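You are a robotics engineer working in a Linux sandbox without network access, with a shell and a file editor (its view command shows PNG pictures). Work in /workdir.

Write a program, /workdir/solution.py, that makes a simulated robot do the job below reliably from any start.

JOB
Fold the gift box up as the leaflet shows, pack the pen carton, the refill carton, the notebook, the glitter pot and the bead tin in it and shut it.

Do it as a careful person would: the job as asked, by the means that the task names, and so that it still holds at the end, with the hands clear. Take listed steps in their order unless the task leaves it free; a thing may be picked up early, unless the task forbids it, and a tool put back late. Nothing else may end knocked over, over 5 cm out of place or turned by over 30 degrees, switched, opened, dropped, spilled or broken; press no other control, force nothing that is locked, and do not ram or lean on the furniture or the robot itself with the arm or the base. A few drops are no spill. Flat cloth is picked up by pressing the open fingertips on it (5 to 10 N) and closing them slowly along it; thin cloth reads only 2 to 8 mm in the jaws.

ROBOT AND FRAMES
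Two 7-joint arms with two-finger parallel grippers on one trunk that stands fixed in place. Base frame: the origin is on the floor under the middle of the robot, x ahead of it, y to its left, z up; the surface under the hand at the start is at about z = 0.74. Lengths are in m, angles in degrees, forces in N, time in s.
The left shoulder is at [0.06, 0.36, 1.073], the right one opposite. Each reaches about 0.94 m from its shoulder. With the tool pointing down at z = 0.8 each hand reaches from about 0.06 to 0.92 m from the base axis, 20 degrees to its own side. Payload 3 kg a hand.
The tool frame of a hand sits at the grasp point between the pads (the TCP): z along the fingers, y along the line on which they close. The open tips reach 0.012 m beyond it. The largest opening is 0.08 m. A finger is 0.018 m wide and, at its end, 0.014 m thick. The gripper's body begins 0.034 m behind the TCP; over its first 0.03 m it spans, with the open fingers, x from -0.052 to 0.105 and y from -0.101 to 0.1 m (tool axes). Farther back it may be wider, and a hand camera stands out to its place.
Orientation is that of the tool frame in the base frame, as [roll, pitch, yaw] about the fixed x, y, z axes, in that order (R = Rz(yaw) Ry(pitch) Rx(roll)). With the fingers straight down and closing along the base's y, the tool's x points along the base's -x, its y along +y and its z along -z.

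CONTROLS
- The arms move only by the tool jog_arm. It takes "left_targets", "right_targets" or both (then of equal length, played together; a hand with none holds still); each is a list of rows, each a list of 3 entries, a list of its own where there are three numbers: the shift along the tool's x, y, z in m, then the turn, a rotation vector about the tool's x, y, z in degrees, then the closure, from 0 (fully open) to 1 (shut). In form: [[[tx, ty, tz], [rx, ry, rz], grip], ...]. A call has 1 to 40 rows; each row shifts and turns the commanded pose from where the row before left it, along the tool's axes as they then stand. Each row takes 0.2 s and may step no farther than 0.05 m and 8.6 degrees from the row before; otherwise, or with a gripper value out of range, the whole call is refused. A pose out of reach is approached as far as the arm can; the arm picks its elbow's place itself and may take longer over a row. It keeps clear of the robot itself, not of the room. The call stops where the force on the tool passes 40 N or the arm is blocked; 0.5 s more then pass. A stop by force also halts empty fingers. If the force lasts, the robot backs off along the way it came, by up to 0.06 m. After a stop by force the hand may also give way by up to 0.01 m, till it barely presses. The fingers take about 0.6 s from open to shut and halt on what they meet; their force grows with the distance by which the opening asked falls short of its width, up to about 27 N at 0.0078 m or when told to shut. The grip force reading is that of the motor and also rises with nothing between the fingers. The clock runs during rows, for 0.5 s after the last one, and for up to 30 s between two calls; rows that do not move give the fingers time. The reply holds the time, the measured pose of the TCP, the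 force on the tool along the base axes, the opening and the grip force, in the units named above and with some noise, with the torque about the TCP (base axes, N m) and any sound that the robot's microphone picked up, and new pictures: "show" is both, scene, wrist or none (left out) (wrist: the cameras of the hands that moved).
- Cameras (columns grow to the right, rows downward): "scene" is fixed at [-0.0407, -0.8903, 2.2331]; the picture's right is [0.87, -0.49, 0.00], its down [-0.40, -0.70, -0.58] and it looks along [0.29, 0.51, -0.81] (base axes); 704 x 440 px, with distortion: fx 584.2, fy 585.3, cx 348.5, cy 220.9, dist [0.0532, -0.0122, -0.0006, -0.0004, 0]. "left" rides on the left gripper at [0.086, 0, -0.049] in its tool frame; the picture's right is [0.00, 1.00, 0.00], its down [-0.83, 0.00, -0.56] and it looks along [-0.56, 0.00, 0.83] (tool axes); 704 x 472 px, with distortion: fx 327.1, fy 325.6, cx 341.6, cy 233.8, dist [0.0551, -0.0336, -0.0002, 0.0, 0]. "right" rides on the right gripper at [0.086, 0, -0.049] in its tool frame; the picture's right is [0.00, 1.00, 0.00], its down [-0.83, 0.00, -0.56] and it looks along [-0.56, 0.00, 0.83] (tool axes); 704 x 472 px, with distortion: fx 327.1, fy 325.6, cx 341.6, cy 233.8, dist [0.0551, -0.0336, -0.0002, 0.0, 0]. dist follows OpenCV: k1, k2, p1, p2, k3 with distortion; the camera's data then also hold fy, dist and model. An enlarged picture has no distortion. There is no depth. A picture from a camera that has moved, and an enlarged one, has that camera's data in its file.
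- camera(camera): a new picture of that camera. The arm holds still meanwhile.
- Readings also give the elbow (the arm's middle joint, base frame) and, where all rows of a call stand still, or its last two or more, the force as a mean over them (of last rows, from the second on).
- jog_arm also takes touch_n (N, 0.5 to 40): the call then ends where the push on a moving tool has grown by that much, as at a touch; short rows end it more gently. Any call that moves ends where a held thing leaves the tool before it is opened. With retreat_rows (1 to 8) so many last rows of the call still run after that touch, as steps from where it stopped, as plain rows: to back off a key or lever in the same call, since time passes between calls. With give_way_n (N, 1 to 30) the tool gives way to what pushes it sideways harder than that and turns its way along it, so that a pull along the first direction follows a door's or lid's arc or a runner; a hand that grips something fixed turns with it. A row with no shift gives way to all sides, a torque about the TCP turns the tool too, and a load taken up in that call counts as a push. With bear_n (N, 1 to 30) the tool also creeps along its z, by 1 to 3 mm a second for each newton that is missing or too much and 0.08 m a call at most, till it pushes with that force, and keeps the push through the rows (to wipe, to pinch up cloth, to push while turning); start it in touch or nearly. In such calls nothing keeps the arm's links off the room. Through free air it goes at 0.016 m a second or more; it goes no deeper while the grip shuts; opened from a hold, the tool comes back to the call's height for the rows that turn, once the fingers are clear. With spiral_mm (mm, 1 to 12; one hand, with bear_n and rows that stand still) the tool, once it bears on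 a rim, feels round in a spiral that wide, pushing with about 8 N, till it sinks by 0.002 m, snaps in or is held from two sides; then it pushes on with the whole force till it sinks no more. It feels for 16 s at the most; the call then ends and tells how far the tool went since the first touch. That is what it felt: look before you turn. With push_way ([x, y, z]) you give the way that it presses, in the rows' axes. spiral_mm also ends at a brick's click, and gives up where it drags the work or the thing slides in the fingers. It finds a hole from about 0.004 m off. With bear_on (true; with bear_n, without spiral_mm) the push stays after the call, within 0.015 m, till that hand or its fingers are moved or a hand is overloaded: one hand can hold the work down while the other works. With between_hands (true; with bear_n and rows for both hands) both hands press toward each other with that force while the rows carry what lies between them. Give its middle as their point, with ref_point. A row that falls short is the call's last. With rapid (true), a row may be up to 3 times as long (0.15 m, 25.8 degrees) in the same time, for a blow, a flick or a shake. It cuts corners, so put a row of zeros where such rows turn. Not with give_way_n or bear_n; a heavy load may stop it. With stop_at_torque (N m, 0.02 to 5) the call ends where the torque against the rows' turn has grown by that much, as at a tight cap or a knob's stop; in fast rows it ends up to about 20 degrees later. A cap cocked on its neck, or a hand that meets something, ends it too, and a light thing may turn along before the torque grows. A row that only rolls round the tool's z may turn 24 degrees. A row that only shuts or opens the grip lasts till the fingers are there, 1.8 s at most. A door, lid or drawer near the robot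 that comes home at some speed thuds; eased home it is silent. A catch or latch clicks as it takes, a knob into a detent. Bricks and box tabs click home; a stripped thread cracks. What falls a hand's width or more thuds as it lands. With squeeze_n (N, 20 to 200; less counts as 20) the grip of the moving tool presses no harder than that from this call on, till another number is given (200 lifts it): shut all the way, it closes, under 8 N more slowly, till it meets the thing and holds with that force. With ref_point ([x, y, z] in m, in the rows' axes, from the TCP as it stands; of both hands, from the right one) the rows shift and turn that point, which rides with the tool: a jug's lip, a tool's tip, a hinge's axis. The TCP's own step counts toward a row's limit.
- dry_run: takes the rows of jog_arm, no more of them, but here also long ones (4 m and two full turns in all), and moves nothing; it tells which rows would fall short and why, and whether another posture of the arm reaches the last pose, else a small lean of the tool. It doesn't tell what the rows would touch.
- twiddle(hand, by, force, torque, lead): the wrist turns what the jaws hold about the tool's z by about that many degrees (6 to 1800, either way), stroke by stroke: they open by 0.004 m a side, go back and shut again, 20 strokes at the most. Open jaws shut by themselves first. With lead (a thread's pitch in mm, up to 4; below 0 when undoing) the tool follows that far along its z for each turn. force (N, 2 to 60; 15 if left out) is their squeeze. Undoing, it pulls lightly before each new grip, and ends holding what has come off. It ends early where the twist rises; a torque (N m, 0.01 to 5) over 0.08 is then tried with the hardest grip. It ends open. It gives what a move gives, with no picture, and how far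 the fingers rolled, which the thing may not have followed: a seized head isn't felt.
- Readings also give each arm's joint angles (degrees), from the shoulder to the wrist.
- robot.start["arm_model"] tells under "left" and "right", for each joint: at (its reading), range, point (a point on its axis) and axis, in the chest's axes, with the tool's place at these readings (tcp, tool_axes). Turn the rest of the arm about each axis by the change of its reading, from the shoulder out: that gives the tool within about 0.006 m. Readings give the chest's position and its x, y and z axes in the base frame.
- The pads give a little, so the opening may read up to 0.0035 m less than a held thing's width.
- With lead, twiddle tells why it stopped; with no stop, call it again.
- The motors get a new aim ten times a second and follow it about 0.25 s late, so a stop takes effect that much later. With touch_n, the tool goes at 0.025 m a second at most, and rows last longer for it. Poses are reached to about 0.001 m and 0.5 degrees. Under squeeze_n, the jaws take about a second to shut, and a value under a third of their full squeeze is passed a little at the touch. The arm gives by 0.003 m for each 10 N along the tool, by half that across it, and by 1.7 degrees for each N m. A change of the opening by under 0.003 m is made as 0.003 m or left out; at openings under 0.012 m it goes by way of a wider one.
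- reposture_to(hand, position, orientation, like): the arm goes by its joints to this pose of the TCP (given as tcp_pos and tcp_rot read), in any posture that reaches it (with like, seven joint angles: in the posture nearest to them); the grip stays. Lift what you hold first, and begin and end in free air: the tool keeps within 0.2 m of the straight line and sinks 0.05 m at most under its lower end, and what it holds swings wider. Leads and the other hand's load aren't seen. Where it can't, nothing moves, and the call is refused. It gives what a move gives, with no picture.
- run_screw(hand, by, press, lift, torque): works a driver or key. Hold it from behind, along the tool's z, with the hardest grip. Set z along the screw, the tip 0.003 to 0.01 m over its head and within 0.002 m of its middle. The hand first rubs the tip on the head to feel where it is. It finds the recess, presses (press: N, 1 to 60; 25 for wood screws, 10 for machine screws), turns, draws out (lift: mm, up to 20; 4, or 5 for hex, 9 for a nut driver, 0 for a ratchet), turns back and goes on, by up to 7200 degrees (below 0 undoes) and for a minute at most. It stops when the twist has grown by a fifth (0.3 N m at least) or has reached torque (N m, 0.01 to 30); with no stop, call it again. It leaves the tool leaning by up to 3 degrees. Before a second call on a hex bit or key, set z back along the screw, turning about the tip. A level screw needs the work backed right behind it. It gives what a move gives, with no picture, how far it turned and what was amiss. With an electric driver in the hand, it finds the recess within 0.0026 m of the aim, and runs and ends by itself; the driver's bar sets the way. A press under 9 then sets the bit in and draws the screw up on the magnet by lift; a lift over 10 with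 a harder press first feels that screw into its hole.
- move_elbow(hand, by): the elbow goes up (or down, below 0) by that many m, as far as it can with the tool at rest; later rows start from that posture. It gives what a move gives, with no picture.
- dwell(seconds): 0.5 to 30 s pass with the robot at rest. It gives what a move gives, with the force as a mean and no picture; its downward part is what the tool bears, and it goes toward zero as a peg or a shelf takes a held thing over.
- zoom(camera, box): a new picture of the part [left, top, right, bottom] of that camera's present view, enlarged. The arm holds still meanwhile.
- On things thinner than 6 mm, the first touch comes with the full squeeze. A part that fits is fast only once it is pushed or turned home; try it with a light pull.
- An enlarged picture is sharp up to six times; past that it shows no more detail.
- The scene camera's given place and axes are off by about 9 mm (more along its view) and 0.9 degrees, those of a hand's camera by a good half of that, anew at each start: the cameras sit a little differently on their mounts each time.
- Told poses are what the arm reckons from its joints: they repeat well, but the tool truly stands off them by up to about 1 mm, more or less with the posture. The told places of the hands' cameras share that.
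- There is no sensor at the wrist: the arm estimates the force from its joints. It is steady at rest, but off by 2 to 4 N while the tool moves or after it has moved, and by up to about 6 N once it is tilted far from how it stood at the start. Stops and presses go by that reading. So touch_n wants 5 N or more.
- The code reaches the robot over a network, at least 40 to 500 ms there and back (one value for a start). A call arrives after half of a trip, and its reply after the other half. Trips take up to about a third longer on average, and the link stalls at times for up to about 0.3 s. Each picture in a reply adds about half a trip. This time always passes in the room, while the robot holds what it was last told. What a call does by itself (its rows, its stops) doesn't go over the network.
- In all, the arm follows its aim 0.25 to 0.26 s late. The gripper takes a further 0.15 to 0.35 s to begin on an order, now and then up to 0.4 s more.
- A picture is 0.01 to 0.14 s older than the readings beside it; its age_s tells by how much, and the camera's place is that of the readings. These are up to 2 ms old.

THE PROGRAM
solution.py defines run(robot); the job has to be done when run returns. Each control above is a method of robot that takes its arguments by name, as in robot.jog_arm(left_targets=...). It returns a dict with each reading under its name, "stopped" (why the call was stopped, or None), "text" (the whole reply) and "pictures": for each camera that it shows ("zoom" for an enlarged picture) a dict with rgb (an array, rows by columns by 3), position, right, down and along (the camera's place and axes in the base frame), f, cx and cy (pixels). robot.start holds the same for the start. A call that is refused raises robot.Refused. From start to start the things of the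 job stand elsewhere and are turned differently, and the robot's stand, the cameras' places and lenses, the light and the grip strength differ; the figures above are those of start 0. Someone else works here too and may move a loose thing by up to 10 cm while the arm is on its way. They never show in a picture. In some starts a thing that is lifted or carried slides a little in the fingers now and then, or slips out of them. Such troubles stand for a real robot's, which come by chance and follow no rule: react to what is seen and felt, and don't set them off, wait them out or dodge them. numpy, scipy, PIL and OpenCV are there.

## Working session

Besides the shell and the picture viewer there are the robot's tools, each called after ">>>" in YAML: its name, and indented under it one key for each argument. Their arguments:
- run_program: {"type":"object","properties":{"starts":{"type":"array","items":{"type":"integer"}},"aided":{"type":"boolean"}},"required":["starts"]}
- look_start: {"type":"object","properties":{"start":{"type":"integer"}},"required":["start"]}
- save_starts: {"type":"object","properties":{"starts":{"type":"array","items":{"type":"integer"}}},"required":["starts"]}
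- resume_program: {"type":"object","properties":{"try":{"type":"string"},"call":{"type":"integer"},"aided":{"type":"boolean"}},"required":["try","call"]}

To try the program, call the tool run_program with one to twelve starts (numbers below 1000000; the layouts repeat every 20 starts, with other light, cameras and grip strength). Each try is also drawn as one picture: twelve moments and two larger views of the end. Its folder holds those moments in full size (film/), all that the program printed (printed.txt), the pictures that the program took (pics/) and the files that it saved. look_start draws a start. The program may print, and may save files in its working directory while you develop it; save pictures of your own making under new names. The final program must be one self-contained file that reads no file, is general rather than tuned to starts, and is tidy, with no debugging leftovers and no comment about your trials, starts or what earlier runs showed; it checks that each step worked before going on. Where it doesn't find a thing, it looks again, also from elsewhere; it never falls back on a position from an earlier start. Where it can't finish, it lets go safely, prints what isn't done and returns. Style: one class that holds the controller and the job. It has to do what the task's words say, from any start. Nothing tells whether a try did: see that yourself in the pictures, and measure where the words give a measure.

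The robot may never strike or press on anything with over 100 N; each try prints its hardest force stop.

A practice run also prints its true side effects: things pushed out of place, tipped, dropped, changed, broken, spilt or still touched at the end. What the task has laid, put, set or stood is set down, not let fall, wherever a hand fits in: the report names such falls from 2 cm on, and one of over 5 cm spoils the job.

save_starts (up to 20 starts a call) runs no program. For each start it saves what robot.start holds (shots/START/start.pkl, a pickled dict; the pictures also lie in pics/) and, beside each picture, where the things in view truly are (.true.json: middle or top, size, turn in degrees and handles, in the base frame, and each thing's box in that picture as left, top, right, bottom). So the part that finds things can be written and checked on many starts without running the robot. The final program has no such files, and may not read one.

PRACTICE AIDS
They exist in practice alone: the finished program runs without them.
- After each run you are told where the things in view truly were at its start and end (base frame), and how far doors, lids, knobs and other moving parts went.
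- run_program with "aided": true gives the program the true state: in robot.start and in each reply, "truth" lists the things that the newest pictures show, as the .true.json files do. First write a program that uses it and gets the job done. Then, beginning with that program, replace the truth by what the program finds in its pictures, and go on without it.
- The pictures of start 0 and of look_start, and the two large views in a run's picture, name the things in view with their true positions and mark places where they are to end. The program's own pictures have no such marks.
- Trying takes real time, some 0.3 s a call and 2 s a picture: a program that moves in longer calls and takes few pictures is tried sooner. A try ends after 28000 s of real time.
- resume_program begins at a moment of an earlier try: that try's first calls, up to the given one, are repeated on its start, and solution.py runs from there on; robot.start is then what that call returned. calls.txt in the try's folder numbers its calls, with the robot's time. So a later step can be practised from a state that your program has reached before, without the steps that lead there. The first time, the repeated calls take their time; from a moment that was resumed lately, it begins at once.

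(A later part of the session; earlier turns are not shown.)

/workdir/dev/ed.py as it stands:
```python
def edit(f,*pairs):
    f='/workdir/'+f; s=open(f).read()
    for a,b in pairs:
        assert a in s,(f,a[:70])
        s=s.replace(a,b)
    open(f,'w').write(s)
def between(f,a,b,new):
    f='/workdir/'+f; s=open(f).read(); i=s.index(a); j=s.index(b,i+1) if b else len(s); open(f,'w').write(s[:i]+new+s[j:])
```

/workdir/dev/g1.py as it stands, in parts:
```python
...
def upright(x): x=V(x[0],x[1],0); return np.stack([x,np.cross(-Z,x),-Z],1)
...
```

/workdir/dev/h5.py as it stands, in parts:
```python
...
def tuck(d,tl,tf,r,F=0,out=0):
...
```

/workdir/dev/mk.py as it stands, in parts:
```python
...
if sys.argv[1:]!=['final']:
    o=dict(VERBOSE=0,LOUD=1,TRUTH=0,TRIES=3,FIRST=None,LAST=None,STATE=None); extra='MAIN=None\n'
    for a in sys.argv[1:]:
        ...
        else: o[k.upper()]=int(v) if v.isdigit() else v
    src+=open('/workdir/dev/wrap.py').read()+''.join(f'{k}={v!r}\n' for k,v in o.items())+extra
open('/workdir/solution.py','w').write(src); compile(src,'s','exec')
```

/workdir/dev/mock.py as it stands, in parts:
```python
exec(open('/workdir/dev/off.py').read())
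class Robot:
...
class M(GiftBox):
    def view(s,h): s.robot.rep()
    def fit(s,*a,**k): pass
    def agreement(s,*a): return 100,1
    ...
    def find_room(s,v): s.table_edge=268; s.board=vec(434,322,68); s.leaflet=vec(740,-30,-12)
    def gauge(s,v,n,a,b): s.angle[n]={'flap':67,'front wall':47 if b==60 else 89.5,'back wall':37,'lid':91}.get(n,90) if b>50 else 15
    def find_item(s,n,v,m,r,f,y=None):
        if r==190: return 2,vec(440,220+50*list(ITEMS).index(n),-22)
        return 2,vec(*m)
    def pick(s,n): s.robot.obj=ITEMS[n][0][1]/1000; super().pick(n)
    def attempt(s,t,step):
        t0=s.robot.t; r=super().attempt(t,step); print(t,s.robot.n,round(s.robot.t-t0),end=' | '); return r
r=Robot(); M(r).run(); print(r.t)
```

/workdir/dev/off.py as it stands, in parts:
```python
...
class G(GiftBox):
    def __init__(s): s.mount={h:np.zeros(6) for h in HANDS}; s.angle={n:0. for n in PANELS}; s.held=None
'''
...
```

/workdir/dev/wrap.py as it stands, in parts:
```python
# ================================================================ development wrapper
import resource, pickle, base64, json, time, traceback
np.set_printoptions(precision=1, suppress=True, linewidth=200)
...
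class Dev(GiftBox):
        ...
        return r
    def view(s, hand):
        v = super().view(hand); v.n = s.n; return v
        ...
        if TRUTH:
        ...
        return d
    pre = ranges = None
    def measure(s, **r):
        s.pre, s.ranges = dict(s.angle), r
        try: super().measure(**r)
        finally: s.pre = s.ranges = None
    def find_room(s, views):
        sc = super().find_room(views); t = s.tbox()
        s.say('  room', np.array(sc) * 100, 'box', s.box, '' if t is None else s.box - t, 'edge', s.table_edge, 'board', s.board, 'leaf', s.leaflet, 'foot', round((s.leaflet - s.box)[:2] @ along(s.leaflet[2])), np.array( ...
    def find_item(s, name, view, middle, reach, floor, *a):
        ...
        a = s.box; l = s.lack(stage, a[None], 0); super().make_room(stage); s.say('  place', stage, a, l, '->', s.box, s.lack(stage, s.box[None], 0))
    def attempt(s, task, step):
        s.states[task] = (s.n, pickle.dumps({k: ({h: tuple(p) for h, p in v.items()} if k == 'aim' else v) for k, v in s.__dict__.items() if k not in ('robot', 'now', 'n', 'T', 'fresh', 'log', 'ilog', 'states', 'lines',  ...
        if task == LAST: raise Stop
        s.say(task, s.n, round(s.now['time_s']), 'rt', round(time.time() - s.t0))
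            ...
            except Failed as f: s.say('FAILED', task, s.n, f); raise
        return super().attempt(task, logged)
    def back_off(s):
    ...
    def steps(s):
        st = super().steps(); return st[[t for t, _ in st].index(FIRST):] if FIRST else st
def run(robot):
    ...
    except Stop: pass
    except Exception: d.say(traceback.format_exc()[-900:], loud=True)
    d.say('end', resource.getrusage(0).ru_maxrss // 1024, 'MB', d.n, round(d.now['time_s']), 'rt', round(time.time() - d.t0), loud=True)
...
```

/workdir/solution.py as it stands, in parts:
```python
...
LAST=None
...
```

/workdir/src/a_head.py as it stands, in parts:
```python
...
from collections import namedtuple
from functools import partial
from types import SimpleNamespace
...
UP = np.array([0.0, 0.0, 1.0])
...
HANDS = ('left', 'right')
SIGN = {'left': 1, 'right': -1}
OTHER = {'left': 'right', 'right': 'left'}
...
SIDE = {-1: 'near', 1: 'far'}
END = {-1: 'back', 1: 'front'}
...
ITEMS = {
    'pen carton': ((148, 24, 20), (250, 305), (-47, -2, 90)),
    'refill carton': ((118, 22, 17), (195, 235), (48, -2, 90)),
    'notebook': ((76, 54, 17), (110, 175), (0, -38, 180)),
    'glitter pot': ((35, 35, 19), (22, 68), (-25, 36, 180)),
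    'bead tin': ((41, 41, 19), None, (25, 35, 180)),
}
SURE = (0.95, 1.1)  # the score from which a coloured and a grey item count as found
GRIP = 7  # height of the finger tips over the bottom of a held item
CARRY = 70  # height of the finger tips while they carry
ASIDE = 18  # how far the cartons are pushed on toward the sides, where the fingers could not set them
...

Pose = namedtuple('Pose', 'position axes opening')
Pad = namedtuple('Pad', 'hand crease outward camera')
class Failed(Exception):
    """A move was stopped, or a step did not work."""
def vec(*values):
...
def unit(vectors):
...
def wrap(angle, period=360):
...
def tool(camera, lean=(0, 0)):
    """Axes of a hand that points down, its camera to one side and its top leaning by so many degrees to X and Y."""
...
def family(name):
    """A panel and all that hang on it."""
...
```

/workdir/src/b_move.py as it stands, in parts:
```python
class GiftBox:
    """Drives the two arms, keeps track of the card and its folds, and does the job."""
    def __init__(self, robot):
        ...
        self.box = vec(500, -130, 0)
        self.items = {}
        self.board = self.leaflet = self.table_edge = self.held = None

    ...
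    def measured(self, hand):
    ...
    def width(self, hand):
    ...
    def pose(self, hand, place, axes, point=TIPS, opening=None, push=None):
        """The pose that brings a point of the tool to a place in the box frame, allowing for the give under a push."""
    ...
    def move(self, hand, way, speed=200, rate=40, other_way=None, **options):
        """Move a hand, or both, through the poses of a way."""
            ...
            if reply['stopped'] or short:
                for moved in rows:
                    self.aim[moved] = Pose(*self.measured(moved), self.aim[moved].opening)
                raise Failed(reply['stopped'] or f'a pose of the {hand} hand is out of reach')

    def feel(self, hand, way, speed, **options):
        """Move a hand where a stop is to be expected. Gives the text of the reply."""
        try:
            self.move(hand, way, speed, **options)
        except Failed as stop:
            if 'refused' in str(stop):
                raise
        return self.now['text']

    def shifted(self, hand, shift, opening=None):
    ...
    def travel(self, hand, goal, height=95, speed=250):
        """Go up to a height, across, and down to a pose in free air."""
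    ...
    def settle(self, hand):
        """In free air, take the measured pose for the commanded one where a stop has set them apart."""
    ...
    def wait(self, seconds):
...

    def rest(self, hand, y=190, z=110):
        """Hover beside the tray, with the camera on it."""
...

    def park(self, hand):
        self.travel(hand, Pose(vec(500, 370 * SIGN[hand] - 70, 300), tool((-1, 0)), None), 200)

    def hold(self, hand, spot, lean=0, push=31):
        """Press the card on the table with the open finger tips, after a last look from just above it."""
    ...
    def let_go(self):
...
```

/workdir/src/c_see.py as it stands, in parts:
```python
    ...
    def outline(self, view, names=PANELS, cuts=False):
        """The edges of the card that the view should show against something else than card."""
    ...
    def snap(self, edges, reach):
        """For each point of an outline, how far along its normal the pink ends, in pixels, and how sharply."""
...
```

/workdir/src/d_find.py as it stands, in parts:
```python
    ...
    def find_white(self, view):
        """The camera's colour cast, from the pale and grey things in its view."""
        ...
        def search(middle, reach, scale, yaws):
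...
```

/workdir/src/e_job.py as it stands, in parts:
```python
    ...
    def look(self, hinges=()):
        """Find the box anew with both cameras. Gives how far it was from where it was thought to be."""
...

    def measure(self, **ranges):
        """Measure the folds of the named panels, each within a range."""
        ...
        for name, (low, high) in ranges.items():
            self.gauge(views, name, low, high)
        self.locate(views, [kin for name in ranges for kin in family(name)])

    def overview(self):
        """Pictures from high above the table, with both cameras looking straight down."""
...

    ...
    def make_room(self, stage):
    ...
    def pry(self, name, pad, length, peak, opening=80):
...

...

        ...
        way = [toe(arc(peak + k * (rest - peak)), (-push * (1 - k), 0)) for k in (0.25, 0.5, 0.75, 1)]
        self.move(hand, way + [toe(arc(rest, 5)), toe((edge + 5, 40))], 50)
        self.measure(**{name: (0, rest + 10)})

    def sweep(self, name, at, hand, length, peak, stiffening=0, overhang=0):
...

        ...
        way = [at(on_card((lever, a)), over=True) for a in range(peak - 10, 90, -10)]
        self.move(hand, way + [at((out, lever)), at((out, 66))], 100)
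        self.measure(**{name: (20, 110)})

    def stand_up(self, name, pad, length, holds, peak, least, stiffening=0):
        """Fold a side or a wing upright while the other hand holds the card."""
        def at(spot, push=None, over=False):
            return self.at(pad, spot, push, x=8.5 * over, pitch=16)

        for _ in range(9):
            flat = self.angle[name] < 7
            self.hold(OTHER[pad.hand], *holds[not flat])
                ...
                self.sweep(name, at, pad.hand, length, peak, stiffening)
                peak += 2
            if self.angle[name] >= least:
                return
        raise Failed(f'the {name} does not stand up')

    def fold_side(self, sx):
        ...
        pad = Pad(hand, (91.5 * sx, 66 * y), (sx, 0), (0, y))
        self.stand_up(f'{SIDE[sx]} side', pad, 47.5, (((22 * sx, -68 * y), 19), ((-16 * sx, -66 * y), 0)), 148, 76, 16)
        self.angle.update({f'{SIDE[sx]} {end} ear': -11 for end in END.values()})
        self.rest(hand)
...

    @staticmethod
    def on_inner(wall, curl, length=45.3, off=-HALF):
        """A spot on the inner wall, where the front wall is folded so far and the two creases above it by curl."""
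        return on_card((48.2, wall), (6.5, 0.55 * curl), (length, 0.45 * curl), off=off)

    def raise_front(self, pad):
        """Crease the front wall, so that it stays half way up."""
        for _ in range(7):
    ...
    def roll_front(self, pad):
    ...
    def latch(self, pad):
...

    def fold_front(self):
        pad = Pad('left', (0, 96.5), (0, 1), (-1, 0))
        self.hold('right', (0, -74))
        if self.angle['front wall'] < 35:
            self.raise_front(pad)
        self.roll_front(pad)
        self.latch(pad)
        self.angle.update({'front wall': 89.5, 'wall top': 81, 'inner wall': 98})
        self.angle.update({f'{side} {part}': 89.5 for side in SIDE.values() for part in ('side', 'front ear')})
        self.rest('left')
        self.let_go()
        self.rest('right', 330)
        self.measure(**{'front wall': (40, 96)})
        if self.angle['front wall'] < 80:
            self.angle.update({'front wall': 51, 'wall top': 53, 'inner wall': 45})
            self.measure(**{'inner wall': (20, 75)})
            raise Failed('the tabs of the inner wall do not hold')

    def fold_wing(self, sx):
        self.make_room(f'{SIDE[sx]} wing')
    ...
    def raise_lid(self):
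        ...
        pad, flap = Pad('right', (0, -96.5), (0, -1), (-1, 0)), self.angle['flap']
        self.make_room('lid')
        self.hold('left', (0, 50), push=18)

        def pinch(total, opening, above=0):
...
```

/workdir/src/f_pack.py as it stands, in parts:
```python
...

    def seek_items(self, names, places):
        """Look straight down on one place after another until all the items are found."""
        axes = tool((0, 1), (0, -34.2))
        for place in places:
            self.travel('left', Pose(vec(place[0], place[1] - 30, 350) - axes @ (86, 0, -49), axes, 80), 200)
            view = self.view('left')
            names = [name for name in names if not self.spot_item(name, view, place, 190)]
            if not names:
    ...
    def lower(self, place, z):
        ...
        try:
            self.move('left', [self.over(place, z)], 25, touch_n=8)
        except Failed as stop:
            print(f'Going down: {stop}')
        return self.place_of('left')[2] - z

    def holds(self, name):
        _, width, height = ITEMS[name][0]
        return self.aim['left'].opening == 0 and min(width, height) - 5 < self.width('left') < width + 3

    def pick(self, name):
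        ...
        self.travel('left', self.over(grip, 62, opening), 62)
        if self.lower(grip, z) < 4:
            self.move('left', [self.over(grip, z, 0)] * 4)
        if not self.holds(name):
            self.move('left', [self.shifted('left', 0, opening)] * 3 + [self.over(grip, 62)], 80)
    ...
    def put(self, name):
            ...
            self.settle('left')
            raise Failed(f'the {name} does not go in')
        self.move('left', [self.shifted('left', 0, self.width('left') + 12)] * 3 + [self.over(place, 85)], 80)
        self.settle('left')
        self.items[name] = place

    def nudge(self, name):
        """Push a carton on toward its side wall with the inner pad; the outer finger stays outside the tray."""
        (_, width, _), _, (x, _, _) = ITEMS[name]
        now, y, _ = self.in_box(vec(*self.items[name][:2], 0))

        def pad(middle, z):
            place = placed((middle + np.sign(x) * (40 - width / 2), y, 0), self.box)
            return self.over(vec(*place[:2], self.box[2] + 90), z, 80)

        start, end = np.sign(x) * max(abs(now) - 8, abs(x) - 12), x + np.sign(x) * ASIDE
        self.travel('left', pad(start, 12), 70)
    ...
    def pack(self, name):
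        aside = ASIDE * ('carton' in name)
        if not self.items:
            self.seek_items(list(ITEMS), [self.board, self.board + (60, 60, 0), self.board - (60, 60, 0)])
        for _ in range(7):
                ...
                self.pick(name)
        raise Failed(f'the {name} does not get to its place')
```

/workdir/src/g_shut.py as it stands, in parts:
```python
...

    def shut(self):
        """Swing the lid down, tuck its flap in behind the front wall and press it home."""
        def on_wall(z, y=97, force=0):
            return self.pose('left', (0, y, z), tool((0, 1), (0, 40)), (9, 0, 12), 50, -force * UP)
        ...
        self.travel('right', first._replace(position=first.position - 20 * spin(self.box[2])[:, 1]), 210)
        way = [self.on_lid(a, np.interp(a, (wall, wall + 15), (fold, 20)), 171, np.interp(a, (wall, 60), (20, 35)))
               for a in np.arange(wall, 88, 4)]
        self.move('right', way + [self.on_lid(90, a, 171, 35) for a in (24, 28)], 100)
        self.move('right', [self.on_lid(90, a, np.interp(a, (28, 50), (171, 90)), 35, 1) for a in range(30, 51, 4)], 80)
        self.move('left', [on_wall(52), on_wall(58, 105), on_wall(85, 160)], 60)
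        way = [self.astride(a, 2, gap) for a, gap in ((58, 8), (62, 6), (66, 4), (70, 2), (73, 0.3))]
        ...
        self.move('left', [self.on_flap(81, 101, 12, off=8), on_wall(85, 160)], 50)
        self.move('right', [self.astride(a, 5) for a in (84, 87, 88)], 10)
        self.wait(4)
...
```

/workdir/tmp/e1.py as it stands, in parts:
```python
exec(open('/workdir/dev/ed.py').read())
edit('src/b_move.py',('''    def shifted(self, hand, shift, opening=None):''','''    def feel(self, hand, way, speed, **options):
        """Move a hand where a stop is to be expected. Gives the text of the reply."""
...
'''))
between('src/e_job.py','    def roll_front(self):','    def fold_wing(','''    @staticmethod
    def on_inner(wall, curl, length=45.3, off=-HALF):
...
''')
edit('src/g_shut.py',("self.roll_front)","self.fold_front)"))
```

```bash
cd /workdir; cat > tmp/e2.py <<'E'
exec(open('/workdir/dev/ed.py').read())
edit('src/b_move.py',("        self.items = {}\n","        self.white = np.ones(3, np.float32)\n        self.items = {}\n"),
("""                for moved in rows:
                    self.aim[moved] = Pose(*self.measured(moved), self.aim[moved].opening)
""","""                for halted in HANDS if reply['stopped'] else rows:
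                    self.aim[halted] = Pose(*self.measured(halted), self.aim[halted].opening)
"""),
("""    def feel(self, hand, way, speed, **options):
        \"\"\"Move a hand where a stop is to be expected. Gives the text of the reply.\"\"\"
        try:
            self.move(hand, way, speed, **options)
        except Failed as stop:
            if 'refused' in str(stop):
                raise
        return self.now['text']
""","""    def feel(self, hand, way, speed, **options):
        \"\"\"Move as far as it goes: a stop is no failure here.\"\"\"
        with suppress(Failed):
            self.move(hand, way, speed, **options)
"""),
("""    @staticmethod
    def wrist_turn(""","""    @staticmethod
    def backed(pose, distance):
        \"\"\"A pose moved on the level toward the side of its camera.\"\"\"
        return pose._replace(position=pose.position + distance * unit(pose.axes[:, 0] * (1, 1, 0)))

    @staticmethod
    def wrist_turn("""))
edit('src/a_head.py',("from functools","from contextlib import suppress\nfrom functools"),("SURE = (0.95, 1.1)","SURE = (0.95, 1.15)"),
("Pose = namedtuple(","""# The ways in which the panels beyond the front wall and the back wall may stand: flat, sprung back, or in place.
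CURLS = [{'wall top': top, 'inner wall': inner} for top, inner in ((1.4, 1.4), (53, 20), (53, 40), (50, 62), (81, 98))]
LIDS = [{'lid': fold} for fold in (0, 9, 20, 35, 47, 60, 75, 84, 92)]

Pose = namedtuple("""))
edit('dev/wrap.py',("sc = super().find_room(views)","super().find_room(views)"),("np.array(sc) * 100, ",""),
("def measure(s, **r):","def measure(s, *v, **r):"),("super().measure(**r)","super().measure(*v, **r)"),
("def attempt(s, task, step):","def attempt(s, task, step, *more):"),("super().attempt(task, logged)","super().attempt(task, logged, *more)"),
("[t for t, _ in st]","[t[0] for t in st]"),
("    def view(s, hand):","""    def move(s, hand, way, *a, **k):
        super().move(hand, way, *a, **k)
        p, q = s.measured(hand), s.measured(OTHER[hand]); d = (q[0] - p[0]) * (1, 1, 0)
        if PROBE and np.linalg.norm(d) < 230:
            t = s.robot.dry_run(**{hand + '_targets': [[(0.04 * unit(d) @ p[1]).tolist(), [0, 0, 0], 0.0]]})['text']; s.n += 1
            m = re.search(r'other arm.*?short by ([\\d.]+)', t)
            if 'other arm' in t:
                f = [x for x in traceback.extract_stack() if x.name not in ('move', 'travel', 'feel')][-1]
                open('margin.txt', 'a').write('%s|%s|%d|%s|%s|%s\\n' % (s.task, f.name + ' ' + hand, f.lineno, 40 - round(1000 * float(m.group(1))) if m else t[:200], s.box.round(), s.n))
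    def view(s, hand):"""),
("        if task == LAST: raise Stop","        s.task = task\n        if task == LAST: raise Stop"),("import resource,","import re, resource,"),
("traceback.format_exc()[-900:]","traceback.format_exc()[-500:]"),("    pre = ranges = None","    pre = ranges = task = None"))
edit('dev/mk.py',("VERBOSE=0,","VERBOSE=0,PROBE=0,"))
edit('dev/mock.py',("    def fit(s,","    def find_white(s,v): pass\n    def fit(s,"),("def gauge(s,v,n,a,b): s.angle[n]=","def gauge(s,v,n,a,b,w): s.angle[n]="),
("'back wall':37,'lid':91}.get(n,90) if b>50 else 15","'back wall':89 if s.angle['lid']>80 else 37,'lid':91}.get(n,90) if b>50 else 15"),
("def attempt(s,t,step):","def attempt(s,t,*a):"),("super().attempt(t,step)","super().attempt(t,*a)"),("if r==190: return","if r==190 and n not in s.items: return"))
edit('dev/off.py',("s.held=None","s.held=None; s.white=np.ones(3,np.float32)"))
between('src/c_see.py','    def gauge(',None,'''    def gauge(self, views, name, low, high, variants):
        """Find the fold of a panel between two angles, and which variant of the folds beyond it suits best."""
        angles, found = np.arange(low, high + 1, 2.0), []
        for variant in variants:
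            scores = []
            for angle in angles:
                self.angle.update({**variant, name: angle})
                scores.append(sum((self.snap(self.outline(view, family(name), True), 1)[1] - 0.35).sum() for view in views))
            scores = np.convolve(np.pad(scores, 1, 'edge'), [1, 2, 1], 'valid')
            found.append((scores.max(), {**variant, name: angles[scores.argmax()]}))
        self.angle.update(max(found, key=lambda pair: pair[0])[1])
''')
edit('src/e_job.py',
("def measure(self, **ranges):","def measure(self, variants=({},), **ranges):"),
("self.gauge(views, name, low, high)","self.gauge(views, name, low, high, variants)"),
("    def overview(self):",'''    def take_stock(self, variants=({},), **ranges):
        """With the hands clear, find the box and measure some of its folds."""
        self.let_go()
        self.rest('left')
        self.rest('right', 330)
        self.look()
        if ranges:
            self.measure(variants, **ranges)

    def overview(self):'''),
("toe((edge + 5, 40))], 50)","toe((edge + 5, 30)), self.backed(toe((edge + 5, 40)), 20)], 50)"),
("""        self.move(hand, way + [at((out, lever)), at((out, 66))], 100)
        self.measure(**{name: (20, 110)})""","""        self.move(hand, way + [at((out, lever)), self.backed(at((out, 58)), 10), self.backed(at((out, 66)), 35)], 100)
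        self.measure(**{name: (0, 110)})"""),
("""    def stand_up(self, name, pad, length, holds, peak, least, stiffening=0):
        \"\"\"Fold a side or a wing upright while the other hand holds the card.\"\"\"
        def at(spot, push=None, over=False):
            return self.at(pad, spot, push, x=8.5 * over, pitch=16)

        for _ in range(9):
            flat""","""    def stand_up(self, name, pad, length, holds, peak, least, stiffening=0, back=0):
        \"\"\"Fold a side or a wing upright. The other hand holds the card: at one spot for prying, at another after.\"\"\"
        def at(spot, push=None, over=False):
            return self.backed(self.at(pad, spot, push, x=8.5 * over, pitch=16), back)

        for _ in range(9):
            if self.angle[name] >= least:
                return
            flat"""),
("""                peak += 2
            if self.angle[name] >= least:
                return
""","""                peak += 2
"""),
("""        self.stand_up(f'{SIDE[sx]} side', pad, 47.5, (((22 * sx, -68 * y), 19), ((-16 * sx, -66 * y), 0)), 148, 76, 16)
""","""        holds = ((22 * sx, -68 * y), 19), ((-16 * sx, -80 * y), 0)
        self.stand_up(f'{SIDE[sx]} side', pad, 47.5, holds, 148, 76, stiffening=16, back=8)
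"""))
between('src/e_job.py',"    def fold_front(","    def fold_wing(","""    def fold_front(self):
        pad = Pad('left', (0, 96.5), (0, 1), (-1, 0))
        if self.angle['front wall'] > 82 and self.angle['inner wall'] > 80:
            return
        self.hold('right', (0, -78))
        if self.angle['front wall'] < 35:
            self.raise_front(pad)
        self.roll_front(pad)
        self.latch(pad)
        self.angle.update({'front wall': 89.5, **CURLS[-1]})
        self.angle.update({f'{side} {part}': 89.5 for side in SIDE.values() for part in ('side', 'front ear')})
        self.rest('left')
        self.take_stock(CURLS[2:], **{'front wall': (40, 92)})
        if self.angle['front wall'] < 82:
            raise Failed('the tabs of the inner wall do not hold')

""")
edit('src/e_job.py',("""        self.make_room('lid')
        self.hold('left', (0, 50), push=18)
""","""        if self.angle['back wall'] >= 25:
            return
        self.make_room('lid')
        self.hold('left', (0, 50), push=18)
"""))
edit('src/f_pack.py',("""        try:
            self.move('left', [self.over(place, z)], 25, touch_n=8)
        except Failed as stop:
            print(f'Going down: {stop}')
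""","""        self.feel('left', [self.over(place, z)], 25, touch_n=8)
"""),
("""    def seek_items(self, names, places):
        \"\"\"Look straight down on one place after another until all the items are found.\"\"\"
        axes = tool((0, 1), (0, -34.2))
        for place in places:
            self.travel('left', Pose(vec(place[0], place[1] - 30, 350) - axes @ (86, 0, -49), axes, 80), 200)
            view = self.view('left')
""","""    def look_down(self, place):
        axes = tool((0, 1), (0, -34.2))
        self.travel('left', Pose(vec(place[0], place[1] - 30, 350) - axes @ (86, 0, -49), axes, 80), 200)
        return self.view('left')

    def seek_items(self, names, places):
        \"\"\"Look straight down on one place after another until all the items are found.\"\"\"
        for place in places:
            view = self.look_down(place)
"""),
("""            raise Failed(f'the {name} does not go in')
        self.move('left', [self.shifted('left', 0, self.width('left') + 12)] * 3 + [self.over(place, 85)], 80)
        self.settle('left')
        self.items[name] = place
""","""            raise Failed(f'the {name} does not go in')
        self.release(place)
        self.items[name] = place

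    def release(self, place):
        self.move('left', [self.shifted('left', 0, self.width('left') + 12)] * 3 + [self.over(place, 85)], 80)
        self.settle('left')

    def put_back(self, name):
        \"\"\"Set the item in the hand down where it was taken from.\"\"\"
        grip = self.grip_for(name)
        self.travel('left', self.over(grip, CARRY), CARRY, 200)
        self.lower(grip, self.floor_at(grip) + GRIP - 1)
        self.release(grip)
"""),
("""        if not self.items:
            self.seek_items(list(ITEMS),""","""        if name not in self.items:
            self.seek_items([other for other in ITEMS if other not in self.items],
                           """),
("""does not get to its place')
""","""does not get to its place')

    def check_order(self):
        \"\"\"Look into the tray, and see to any item that is not where it was put.\"\"\"
        view = self.look_down(self.box)
        doubtful = [name for name in ITEMS if not self.spot_item(name, view, self.items[name], 25)
                    or (self.amiss(name, ASIDE * ('carton' in name)) > (10, 12)).any()]
        for name in doubtful:
            self.pack(name)
"""))
between('src/g_shut.py','    def shut(self):','        def on_wall(','''    def tuck(self):
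        """Swing the lid down and tuck its flap in behind the front wall."""
''')
edit('src/g_shut.py',("""        self.rest('left')
        self.measure(**{'back wall': (20, 95)})
""",""),
("""        way = [self.on_lid(a, np.interp(a, (wall, wall + 15), (fold, 20)), 171, np.interp(a, (wall, 60), (20, 35)))
               for a in np.arange(wall, 88, 4)]
        self.move('right', way + [self.on_lid(90, a, 171, 35) for a in (24, 28)], 100)
        self.move('right', [self.on_lid(90, a, np.interp(a, (28, 50), (171, 90)), 35, 1) for a in range(30, 51, 4)], 80)
""","""        way = [self.on_lid(a, max(fold, np.interp(a - wall, (0, 15), (fold, 20))), 171, min(20 + 0.65 * (a - wall), 35))
               for a in np.arange(wall, 88, 4)]
        self.move('right', way + [self.on_lid(90, max(a, fold), 171, 35) for a in (24, 28)], 100)
        self.move('right', [self.on_lid(90, max(a, fold), np.interp(a, (28, 50), (171, 90)), 35, 1)
                            for a in range(30, 51, 4)], 80)
"""))
between('src/g_shut.py',"        self.move('right', [self.astride(a, 5) for a in (84, 87, 88)], 10)",None,'''        self.move('right', [self.astride(a, 4) for a in (84, 86)], 10)
        self.wait(4)
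        self.move('right', [self.astride(86, gap=6, above=6)], 30)
        self.move('right', [self.shifted('right', 80 * UP)])
        self.angle.update({'back wall': 88, 'lid': 89, 'flap': 88})

    def shut(self):
        def on_rim(z, force=0):
            return self.pose('left', (0, 87, z), tool((0, 1)), opening=60, push=-force * UP)

        if self.angle['back wall'] + self.angle['lid'] < 160:
            self.rest('left')
            self.measure(**{'back wall': (20, 70)})
            self.tuck()
            self.take_stock(LIDS[3:], **{'back wall': (40, 92)})
        if self.angle['back wall'] + self.angle['lid'] >= 160:
            self.travel('left', on_rim(100), 115)
            self.move('left', [on_rim(52.5), on_rim(52.5, 10)], 25)
            self.wait(3)
            self.move('left', [on_rim(70)], 40)
            self.angle.update({'back wall': 88, 'lid': 92})
            self.take_stock(LIDS[3:], **{'back wall': (40, 92)})
        if self.angle['back wall'] + self.angle['lid'] < 172:
            raise Failed('the lid does not stay down')

    # ---------------------------------------------------------------- the job

    def back_off(self):
        """Let go of the card, and lift both hands clear of it and of each other."""
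        self.held = None
        for hand in HANDS:
            if self.aim[hand].opening < 30 and self.width(hand) < 10:
                self.feel(hand, [self.shifted(hand, 0, 30)] * 3, 80)
        left, right = (self.aim[hand].position for hand in HANDS)
        rise = UP * max(20, 120 - min(left[2], right[2]))
        apart = unit(left - right) * (50, 50, 0) * (np.linalg.norm((left - right)[:2]) < 300)
        ways = [[self.shifted(hand, 0.6 * rise), self.shifted(hand, rise + SIGN[hand] * apart)] for hand in HANDS]
        self.feel('left', ways[0], 80, other_way=ways[1])
        for hand in HANDS:
            self.settle(hand)

    def steps(self):
        """Each step, and how to find out how far it has got before it is tried again."""
        def stock(*names, variants=({},), low=0, high=110):
            return partial(self.take_stock, variants, **dict.fromkeys(names, (low, high)))

        steps = [('find the card', self.survey, self.back_off)]
        steps += [(f'fold the {side} side', partial(self.fold_side, sx), stock(f'{side} side')) for sx, side in SIDE.items()]
        steps += [(f'fold the {end} ears', partial(self.fold_ears, sy), stock(f'near {end} ear', f'far {end} ear', low=-12))
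                  for sy, end in END.items()]
        steps += [('fold the front wall', self.fold_front, stock('front wall', variants=CURLS, high=92))]
        steps += [(f'fold the {SIDE[sx]} wing', partial(self.fold_wing, sx), stock(f'{SIDE[sx]} wing')) for sx in (1, -1)]
        steps += [('fold the flap', self.fold_flap, stock('flap')),
                  ('raise the lid', self.raise_lid, stock('back wall', variants=LIDS[:3], high=60))]
        steps += [(f'pack the {name}', partial(self.pack, name), self.look) for name in ITEMS]
        return steps + [('check the order', self.check_order, self.look),
                        ('shut the lid', self.shut, stock('back wall', variants=LIDS, low=20, high=92))]

    def attempt(self, task, step, take_stock):
        for again in range(4):
            try:
                if again:
                    take_stock()
                step()
                return True
            except Failed as failure:
                print(f'To {task} has failed: {failure}.')
                self.back_off()
        return False

    def run(self):
        steps = self.steps()
        while steps and self.attempt(*steps[0]):
            steps.pop(0)
        if self.in_hand and self.holds(self.in_hand):
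            with suppress(Failed):
                self.put_back(self.in_hand)
        self.back_off()
        print(f'Not done: {", ".join(step[0] for step in steps)}.' if steps else 'The box is folded, packed and shut.')


def run(robot):
    GiftBox(robot).run()
''')
edit('src/b_move.py',("self.table_edge = self.held = None","self.table_edge = self.held = self.in_hand = None"))
edit('src/f_pack.py',("""        if self.lower(grip, z) < 4:
""","""        if self.lower(grip, z) < 4:
            self.in_hand = name
"""),("        return self.aim['left'].opening == 0 and min(width, height) - 5 < self.width('left') < width + 3","        shut = self.in_hand == name and self.aim['left'].opening == 0\n        return shut and min(width, height) - 5 < self.width('left') < width + 3"),
("""        view = self.look_down(self.box)
""","""        if self.in_hand and self.holds(self.in_hand):
            self.pack(self.in_hand)
        view = self.look_down(self.box)
"""))
E
python3 tmp/e2.py && python3 dev/mock.py; grep -n "self.rest('right'" src/e_job.py
```

```text
find the card 19 36 | fold the near side 51 50 | fold the far side 95 66 | fold the back ears 113 37 | fold the front ears 134 41 | fold the front wall 173 67 | fold the far wing 204 49 | fold the near wing 236 48 | fold the flap 261 43 | raise the lid 282 48 | pack the pen carton 302 31 | pack the refill carton 320 28 | pack the notebook 333 22 | pack the glitter pot 346 22 | pack the bead tin 359 23 | check the order 361 4 | shut the lid 395 60 | The box is folded, packed and shut.
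674.0000000000014
32:        self.rest('right', 330)
69:        self.rest('right')
111:        self.rest('right', 330)
121:        self.rest('right', 330)
```

```bash
cd /workdir; python3 - <<'E'
exec(open('/workdir/dev/ed.py').read())
between('src/b_move.py','    def rest(self','    def park(','''    def rest(self, hand, y=190):
        """Hover beside the tray, with the camera on it. The right hand goes over the lid, once that is up."""
        sign = SIGN[hand]
        goal = self.pose(hand, (0, sign * y, 110), tool((0, sign), (0, 10 * sign)), opening=80)
        if np.linalg.norm(goal.position - self.aim[hand].position) > 4:
            self.travel(hand, goal, 260 if hand == 'right' and self.angle['back wall'] > 15 else 95)

''')
edit('src/e_job.py',("""        self.rest('right', 330)
        self.look()
        if ranges:
            self.measure(variants, **ranges)
""","""        self.rest('right', 345)
        self.look()
        self.measure(variants, **ranges)
"""),("""        self.rest('left')
        self.take_stock(CURLS[2:]""","""        self.rest('left')
        self.take_stock(CURLS[2:]"""))
E
python3 dev/mock.py | tail -2 | cut -c 400-; python3 dev/mk.py truth=0 loud=0 probe=1
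```

```text
58 23 | check the order 360 4 | shut the lid 393 60 | The box is folded, packed and shut.
```

>>> run_program:
  starts: [61,62,63,65,66,67,69,70,71,73,76,79]
  aided: true

```text
start 61: the program ran to its end; ended at 590 s after 327 calls; force stops 2, the hardest at 42 N; side effects: none; picture: runs/091_start61/film.png
truly, at the start (base frame, m): gift box middle [0.478, -0.153, 0.741], turned 180.0 degrees; pen carton middle [0.537, 0.231, 0.768], turned -85.0 degrees; gift box inside top [0.478, -0.154, 0.743], turned 180.0 degrees; refill carton middle [0.479, 0.234, 0.766], turned -82.0 degrees; notebook middle [0.382, 0.261, 0.766], turned -79.0 degrees; glitter pot middle [0.418, 0.172, 0.767], turned -83.0 degrees; bead tin middle [0.343, 0.163, 0.767], turned -83.0 degrees; gift box front wall middle [0.479, -0.032, 0.741], turned to -0.0 degrees (shut 90.0, open 0.0); gift box wall top middle [0.479, -0.004, 0.741], turned to -0.0 degrees (shut 90.0, open 0.0); gift box inner wall middle [0.48, 0.022, 0.741], turned to 0.0 degrees (shut 90.0, open 0.0); gift box left front ear middle [0.595, -0.031, 0.741], turned to -0.0 degrees (shut 90.0, open 0.0); gift box right front ear middle [0.364, -0.029, 0.741], turned to -0.0 degrees (shut 90.0, open 0.0); order board middle [0.432, 0.219, 0.749], turned -83.0 degrees; gift box left side middle [0.594, -0.154, 0.741], turned to 0.0 degrees (shut 90.0, open 0.0); gift box right side middle [0.363, -0.152, 0.741], turned to 0.0 degrees (shut 90.0, open 0.0); gift box leaflet middle [0.713, -0.212, 0.873], turned -93.0 degrees
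truly, at the end (base frame, m): gift box middle [0.442, -0.158, 0.741], turned -177.0 degrees; pen carton middle [0.537, 0.231, 0.768], turned -85.0 degrees; gift box inside top [0.442, -0.16, 0.743], turned -177.0 degrees; refill carton middle [0.479, 0.234, 0.766], turned -82.0 degrees; notebook middle [0.382, 0.261, 0.766], turned -79.0 degrees; glitter pot middle [0.418, 0.172, 0.767], turned -83.0 degrees; bead tin middle [0.343, 0.163, 0.767], turned -83.0 degrees; gift box inner wall middle [0.434, 0.012, 0.767], turned to 2.9 degrees (shut 90.0, open 0.0); gift box wall top middle [0.435, -0.011, 0.753], turned to 16.6 degrees (shut 90.0, open 0.0); gift box lid flap middle [0.457, -0.505, 0.742], turned to 0.0 degrees (shut 90.0, open 0.0); gift box front wall middle [0.436, -0.038, 0.746], turned to 11.9 degrees (shut 90.0, open 0.0); gift box left front ear middle [0.503, -0.058, 0.769], turned to 81.9 degrees (shut 90.0, open 0.0); gift box right front ear middle [0.371, -0.064, 0.769], turned to 81.8 degrees (shut 90.0, open 0.0); gift box lid middle [0.452, -0.394, 0.742], turned to -0.2 degrees (shut 90.0, open 0.0); gift box right lid wing middle [0.346, -0.402, 0.742], turned to 0.0 degrees (shut 90.0, open 0.0); gift box left lid wing middle [0.558, -0.392, 0.742], turned to 0.0 degrees (shut 90.0, open 0.0)
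truly, parts that move: gift box front wall turns from 90 (shut) to 0 (open) degrees: -0 at the start, -0.1 to 87 on the way, 11.9 at the end; gift box wall top turns from 90 (shut) to 0 (open) degrees: -0 at the start, -0 to 99 on the way, 16.6 at the end; gift box inner wall turns from 90 (shut) to 0 (open) degrees: 0 at the start, 0 to 15.8 on the way, 2.9 at the end; gift box left front ear turns from 90 (shut) to 0 (open) degrees: -0 at the start, -27.6 to 153.1 on the way, 81.9 at the end; gift box right front ear turns from 90 (shut) to 0 (open) degrees: -0 at the start, -26.2 to 153.7 on the way, 81.8 at the end; gift box left side turns from 90 (shut) to 0 (open) degrees: 0 at the start, 0 to 146.1 on the way, 82.2 at the end; gift box right side turns from 90 (shut) to 0 (open) degrees: 0 at the start, 0 to 145.6 on the way, 82.2 at the end; gift box back wall turns from 90 (shut) to 0 (open) degrees: -0 at the start, -0.1 to 0.6 on the way, 0.1 at the end
To fold the front wall has failed: stopped in row 10 (left hand): the force on the tool passed its limit at 42 N (the readings are from after the stop); the commanded pose is now the measured one.
To fold the front wall has failed: stopped in row 14 (left hand): the force on the tool passed its limit at 41 N (the readings are from after the stop); the commanded pose is now the measured one.
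To fold the front wall has failed: the tabs of the inner wall do not hold.
To fold the front wall has failed: the tabs of the inner wall do not hold.
Not done: fold the front wall, fold the far wing, fold the near wing, fold the flap, raise the lid, pack the pen carton, pack the refill carton, pack the notebook, pack the glitter pot, pack the bead tin, check the order, shut the lid.
end 269 MB 327 590 rt 1318

start 62: the program ran to its end; ended at 990 s after 610 calls; force stops 3, the hardest at 41 N; side effects: none; picture: runs/091_start62/film.png
truly, at the start (base frame, m): gift box middle [0.554, -0.027, 0.741], turned 166.0 degrees; pen carton middle [0.619, 0.377, 0.768], turned -62.0 degrees; gift box inside top [0.554, -0.029, 0.743], turned 166.0 degrees; refill carton middle [0.564, 0.357, 0.766], turned -59.0 degrees; notebook middle [0.465, 0.344, 0.766], turned -56.0 degrees; glitter pot middle [0.533, 0.276, 0.767], turned -60.0 degrees; bead tin middle [0.468, 0.238, 0.767], turned -60.0 degrees; gift box right side middle [0.442, 0.001, 0.741], turned to 0.0 degrees (shut 90.0, open 0.0); gift box right back ear middle [0.413, -0.115, 0.741], turned to 0.0 degrees (shut 90.0, open 0.0); gift box back wall middle [0.525, -0.144, 0.741], turned to -0.0 degrees (shut 90.0, open 0.0); gift box right front ear middle [0.473, 0.12, 0.741], turned to -0.0 degrees (shut 90.0, open 0.0); gift box front wall middle [0.584, 0.09, 0.741], turned to -0.0 degrees (shut 90.0, open 0.0); gift box left side middle [0.667, -0.055, 0.741], turned to 0.0 degrees (shut 90.0, open 0.0); gift box left back ear middle [0.637, -0.172, 0.741], turned to 0.0 degrees (shut 90.0, open 0.0); gift box right lid wing middle [0.393, -0.233, 0.741], turned to 0.0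 degrees (shut 90.0, open 0.0); gift box lid middle [0.497, -0.256, 0.741], turned to 0.0 degrees (shut 90.0, open 0.0)
truly, at the end (base frame, m): gift box middle [0.504, -0.063, 0.741], turned 175.0 degrees; gift box wall top middle [0.512, 0.03, 0.79], turned to 86.3 degrees (shut 90.0, open 0.0); gift box front wall middle [0.512, 0.034, 0.766], turned to 89.4 degrees (shut 90.0, open 0.0); gift box inner wall middle [0.511, 0.026, 0.766], turned to 92.9 degrees (shut 90.0, open 0.0); gift box lid flap middle [0.511, 0.022, 0.77], turned to 87.0 degrees (shut 90.0, open 0.0); gift box lid middle [0.503, -0.07, 0.79], turned to 92.5 degrees (shut 90.0, open 0.0); order board middle [0.527, 0.324, 0.749], turned -60.0 degrees; gift box left lid wing middle [0.59, -0.074, 0.771], turned to 90.1 degrees (shut 90.0, open 0.0); gift box right lid wing middle [0.417, -0.059, 0.771], turned to 90.2 degrees (shut 90.0, open 0.0); gift box left side middle [0.595, -0.071, 0.766], turned to 89.2 degrees (shut 90.0, open 0.0); gift box right side middle [0.412, -0.055, 0.766], turned to 89.2 degrees (shut 90.0, open 0.0); gift box back wall middle [0.495, -0.16, 0.766], turned to 87.4 degrees (shut 90.0, open 0.0); gift box leaflet middle [0.881, -0.066, 0.873], turned -76.0 degrees
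truly, parts that move: gift box right side turns from 90 (shut) to 0 (open) degrees: 0 at the start, 0 to 145.1 on the way, 89.2 at the end; gift box right back ear turns from 90 (shut) to 0 (open) degrees: 0 at the start, -24.7 to 154.2 on the way, 89.4 at the end; gift box back wall turns from 90 (shut) to 0 (open) degrees: -0 at the start, -0.2 to 90.5 on the way, 87.4 at the end; gift box right front ear turns from 90 (shut) to 0 (open) degrees: -0 at the start, -24.8 to 154.7 on the way, 89.6 at the end; gift box front wall turns from 90 (shut) to 0 (open) degrees: -0 at the start, -0 to 89.8 on the way, 89.4 at the end; gift box left side turns from 90 (shut) to 0 (open) degrees: 0 at the start, 0 to 146 on the way, 89.2 at the end; gift box left back ear turns from 90 (shut) to 0 (open) degrees: 0 at the start, -27.3 to 152.5 on the way, 89.4 at the end; gift box right lid wing turns from 90 (shut) to 0 (open) degrees: 0 at the start, 0 to 154.4 on the way, 90.2 at the end
To fold the far wing has failed: stopped in row 4 (left hand): the force on the tool passed its limit at 40 N (the readings are from after the stop) (hand on the other arm); the commanded pose is now the measured one.
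To fold the far wing has failed: stopped in row 4 (left hand): the force on the tool passed its limit at 41 N (the readings are from after the stop); the commanded pose is now the measured one.
To fold the far wing has failed: stopped in row 3 (left hand): the force on the tool passed its limit at 40 N (the readings are from after the stop); the commanded pose is now the measured one.
The box is folded, packed and shut.
end 269 MB 610 990 rt 2203

start 63: the program ran to its end; ended at 727 s after 489 calls; force stops 0; side effects: none; picture: runs/091_start63/film.png
truly, at the start (base frame, m): gift box middle [0.533, -0.169, 0.741], turned 174.0 degrees; pen carton middle [0.501, 0.206, 0.768], turned 99.0 degrees; gift box inside top [0.533, -0.171, 0.743], turned 174.0 degrees; refill carton middle [0.559, 0.207, 0.766], turned 102.0 degrees; notebook middle [0.657, 0.188, 0.766], turned 105.0 degrees; glitter pot middle [0.615, 0.275, 0.767], turned 101.0 degrees; bead tin middle [0.688, 0.289, 0.767], turned 101.0 degrees; gift box right front ear middle [0.43, -0.036, 0.741], turned to -0.0 degrees (shut 90.0, open 0.0); gift box front wall middle [0.545, -0.049, 0.741], turned to -0.0 degrees (shut 90.0, open 0.0); gift box wall top middle [0.547, -0.022, 0.741], turned to -0.0 degrees (shut 90.0, open 0.0); gift box inner wall middle [0.55, 0.005, 0.741], turned to 0.0 degrees (shut 90.0, open 0.0); gift box right side middle [0.418, -0.158, 0.741], turned to 0.0 degrees (shut 90.0, open 0.0); gift box left front ear middle [0.66, -0.059, 0.741], turned to -0.0 degrees (shut 90.0, open 0.0); gift box left side middle [0.648, -0.181, 0.741], turned to 0.0 degrees (shut 90.0, open 0.0); order board middle [0.604, 0.227, 0.749], turned 101.0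 degrees; gift box right back ear middle [0.406, -0.278, 0.741], turned to 0.0 degrees (shut 90.0, open 0.0)
truly, at the end (base frame, m): gift box middle [0.519, -0.106, 0.741], turned 178.0 degrees; pen carton middle [0.454, -0.108, 0.753], turned 88.0 degrees; gift box inside top [0.519, -0.107, 0.743], turned 178.0 degrees; refill carton middle [0.585, -0.115, 0.751], turned 88.0 degrees; notebook middle [0.518, -0.14, 0.751], turned 89.0 degrees; glitter pot middle [0.496, -0.065, 0.752], turned 101.0 degrees; bead tin middle [0.546, -0.069, 0.752], turned 101.0 degrees; gift box lid flap middle [0.511, -0.363, 0.917], turned to 68.0 degrees (shut 90.0, open 0.0); gift box lid middle [0.513, -0.306, 0.834], turned to 9.7 degrees (shut 90.0, open 0.0); gift box left lid wing middle [0.599, -0.298, 0.85], turned to 91.4 degrees (shut 90.0, open 0.0); gift box right lid wing middle [0.426, -0.293, 0.85], turned to 90.7 degrees (shut 90.0, open 0.0); gift box right back ear middle [0.451, -0.197, 0.766], turned to 89.1 degrees (shut 90.0, open 0.0); gift box left back ear middle [0.581, -0.201, 0.766], turned to 89.1 degrees (shut 90.0, open 0.0); gift box wall top middle [0.522, -0.012, 0.79], turned to 80.4 degrees (shut 90.0, open 0.0); gift box back wall middle [0.515, -0.222, 0.755], turned to 35.3 degrees (shut 90.0, open 0.0); gift box right side middle [0.427, -0.103, 0.766], turned to 89.5 degrees (shut 90.0, open 0.0)
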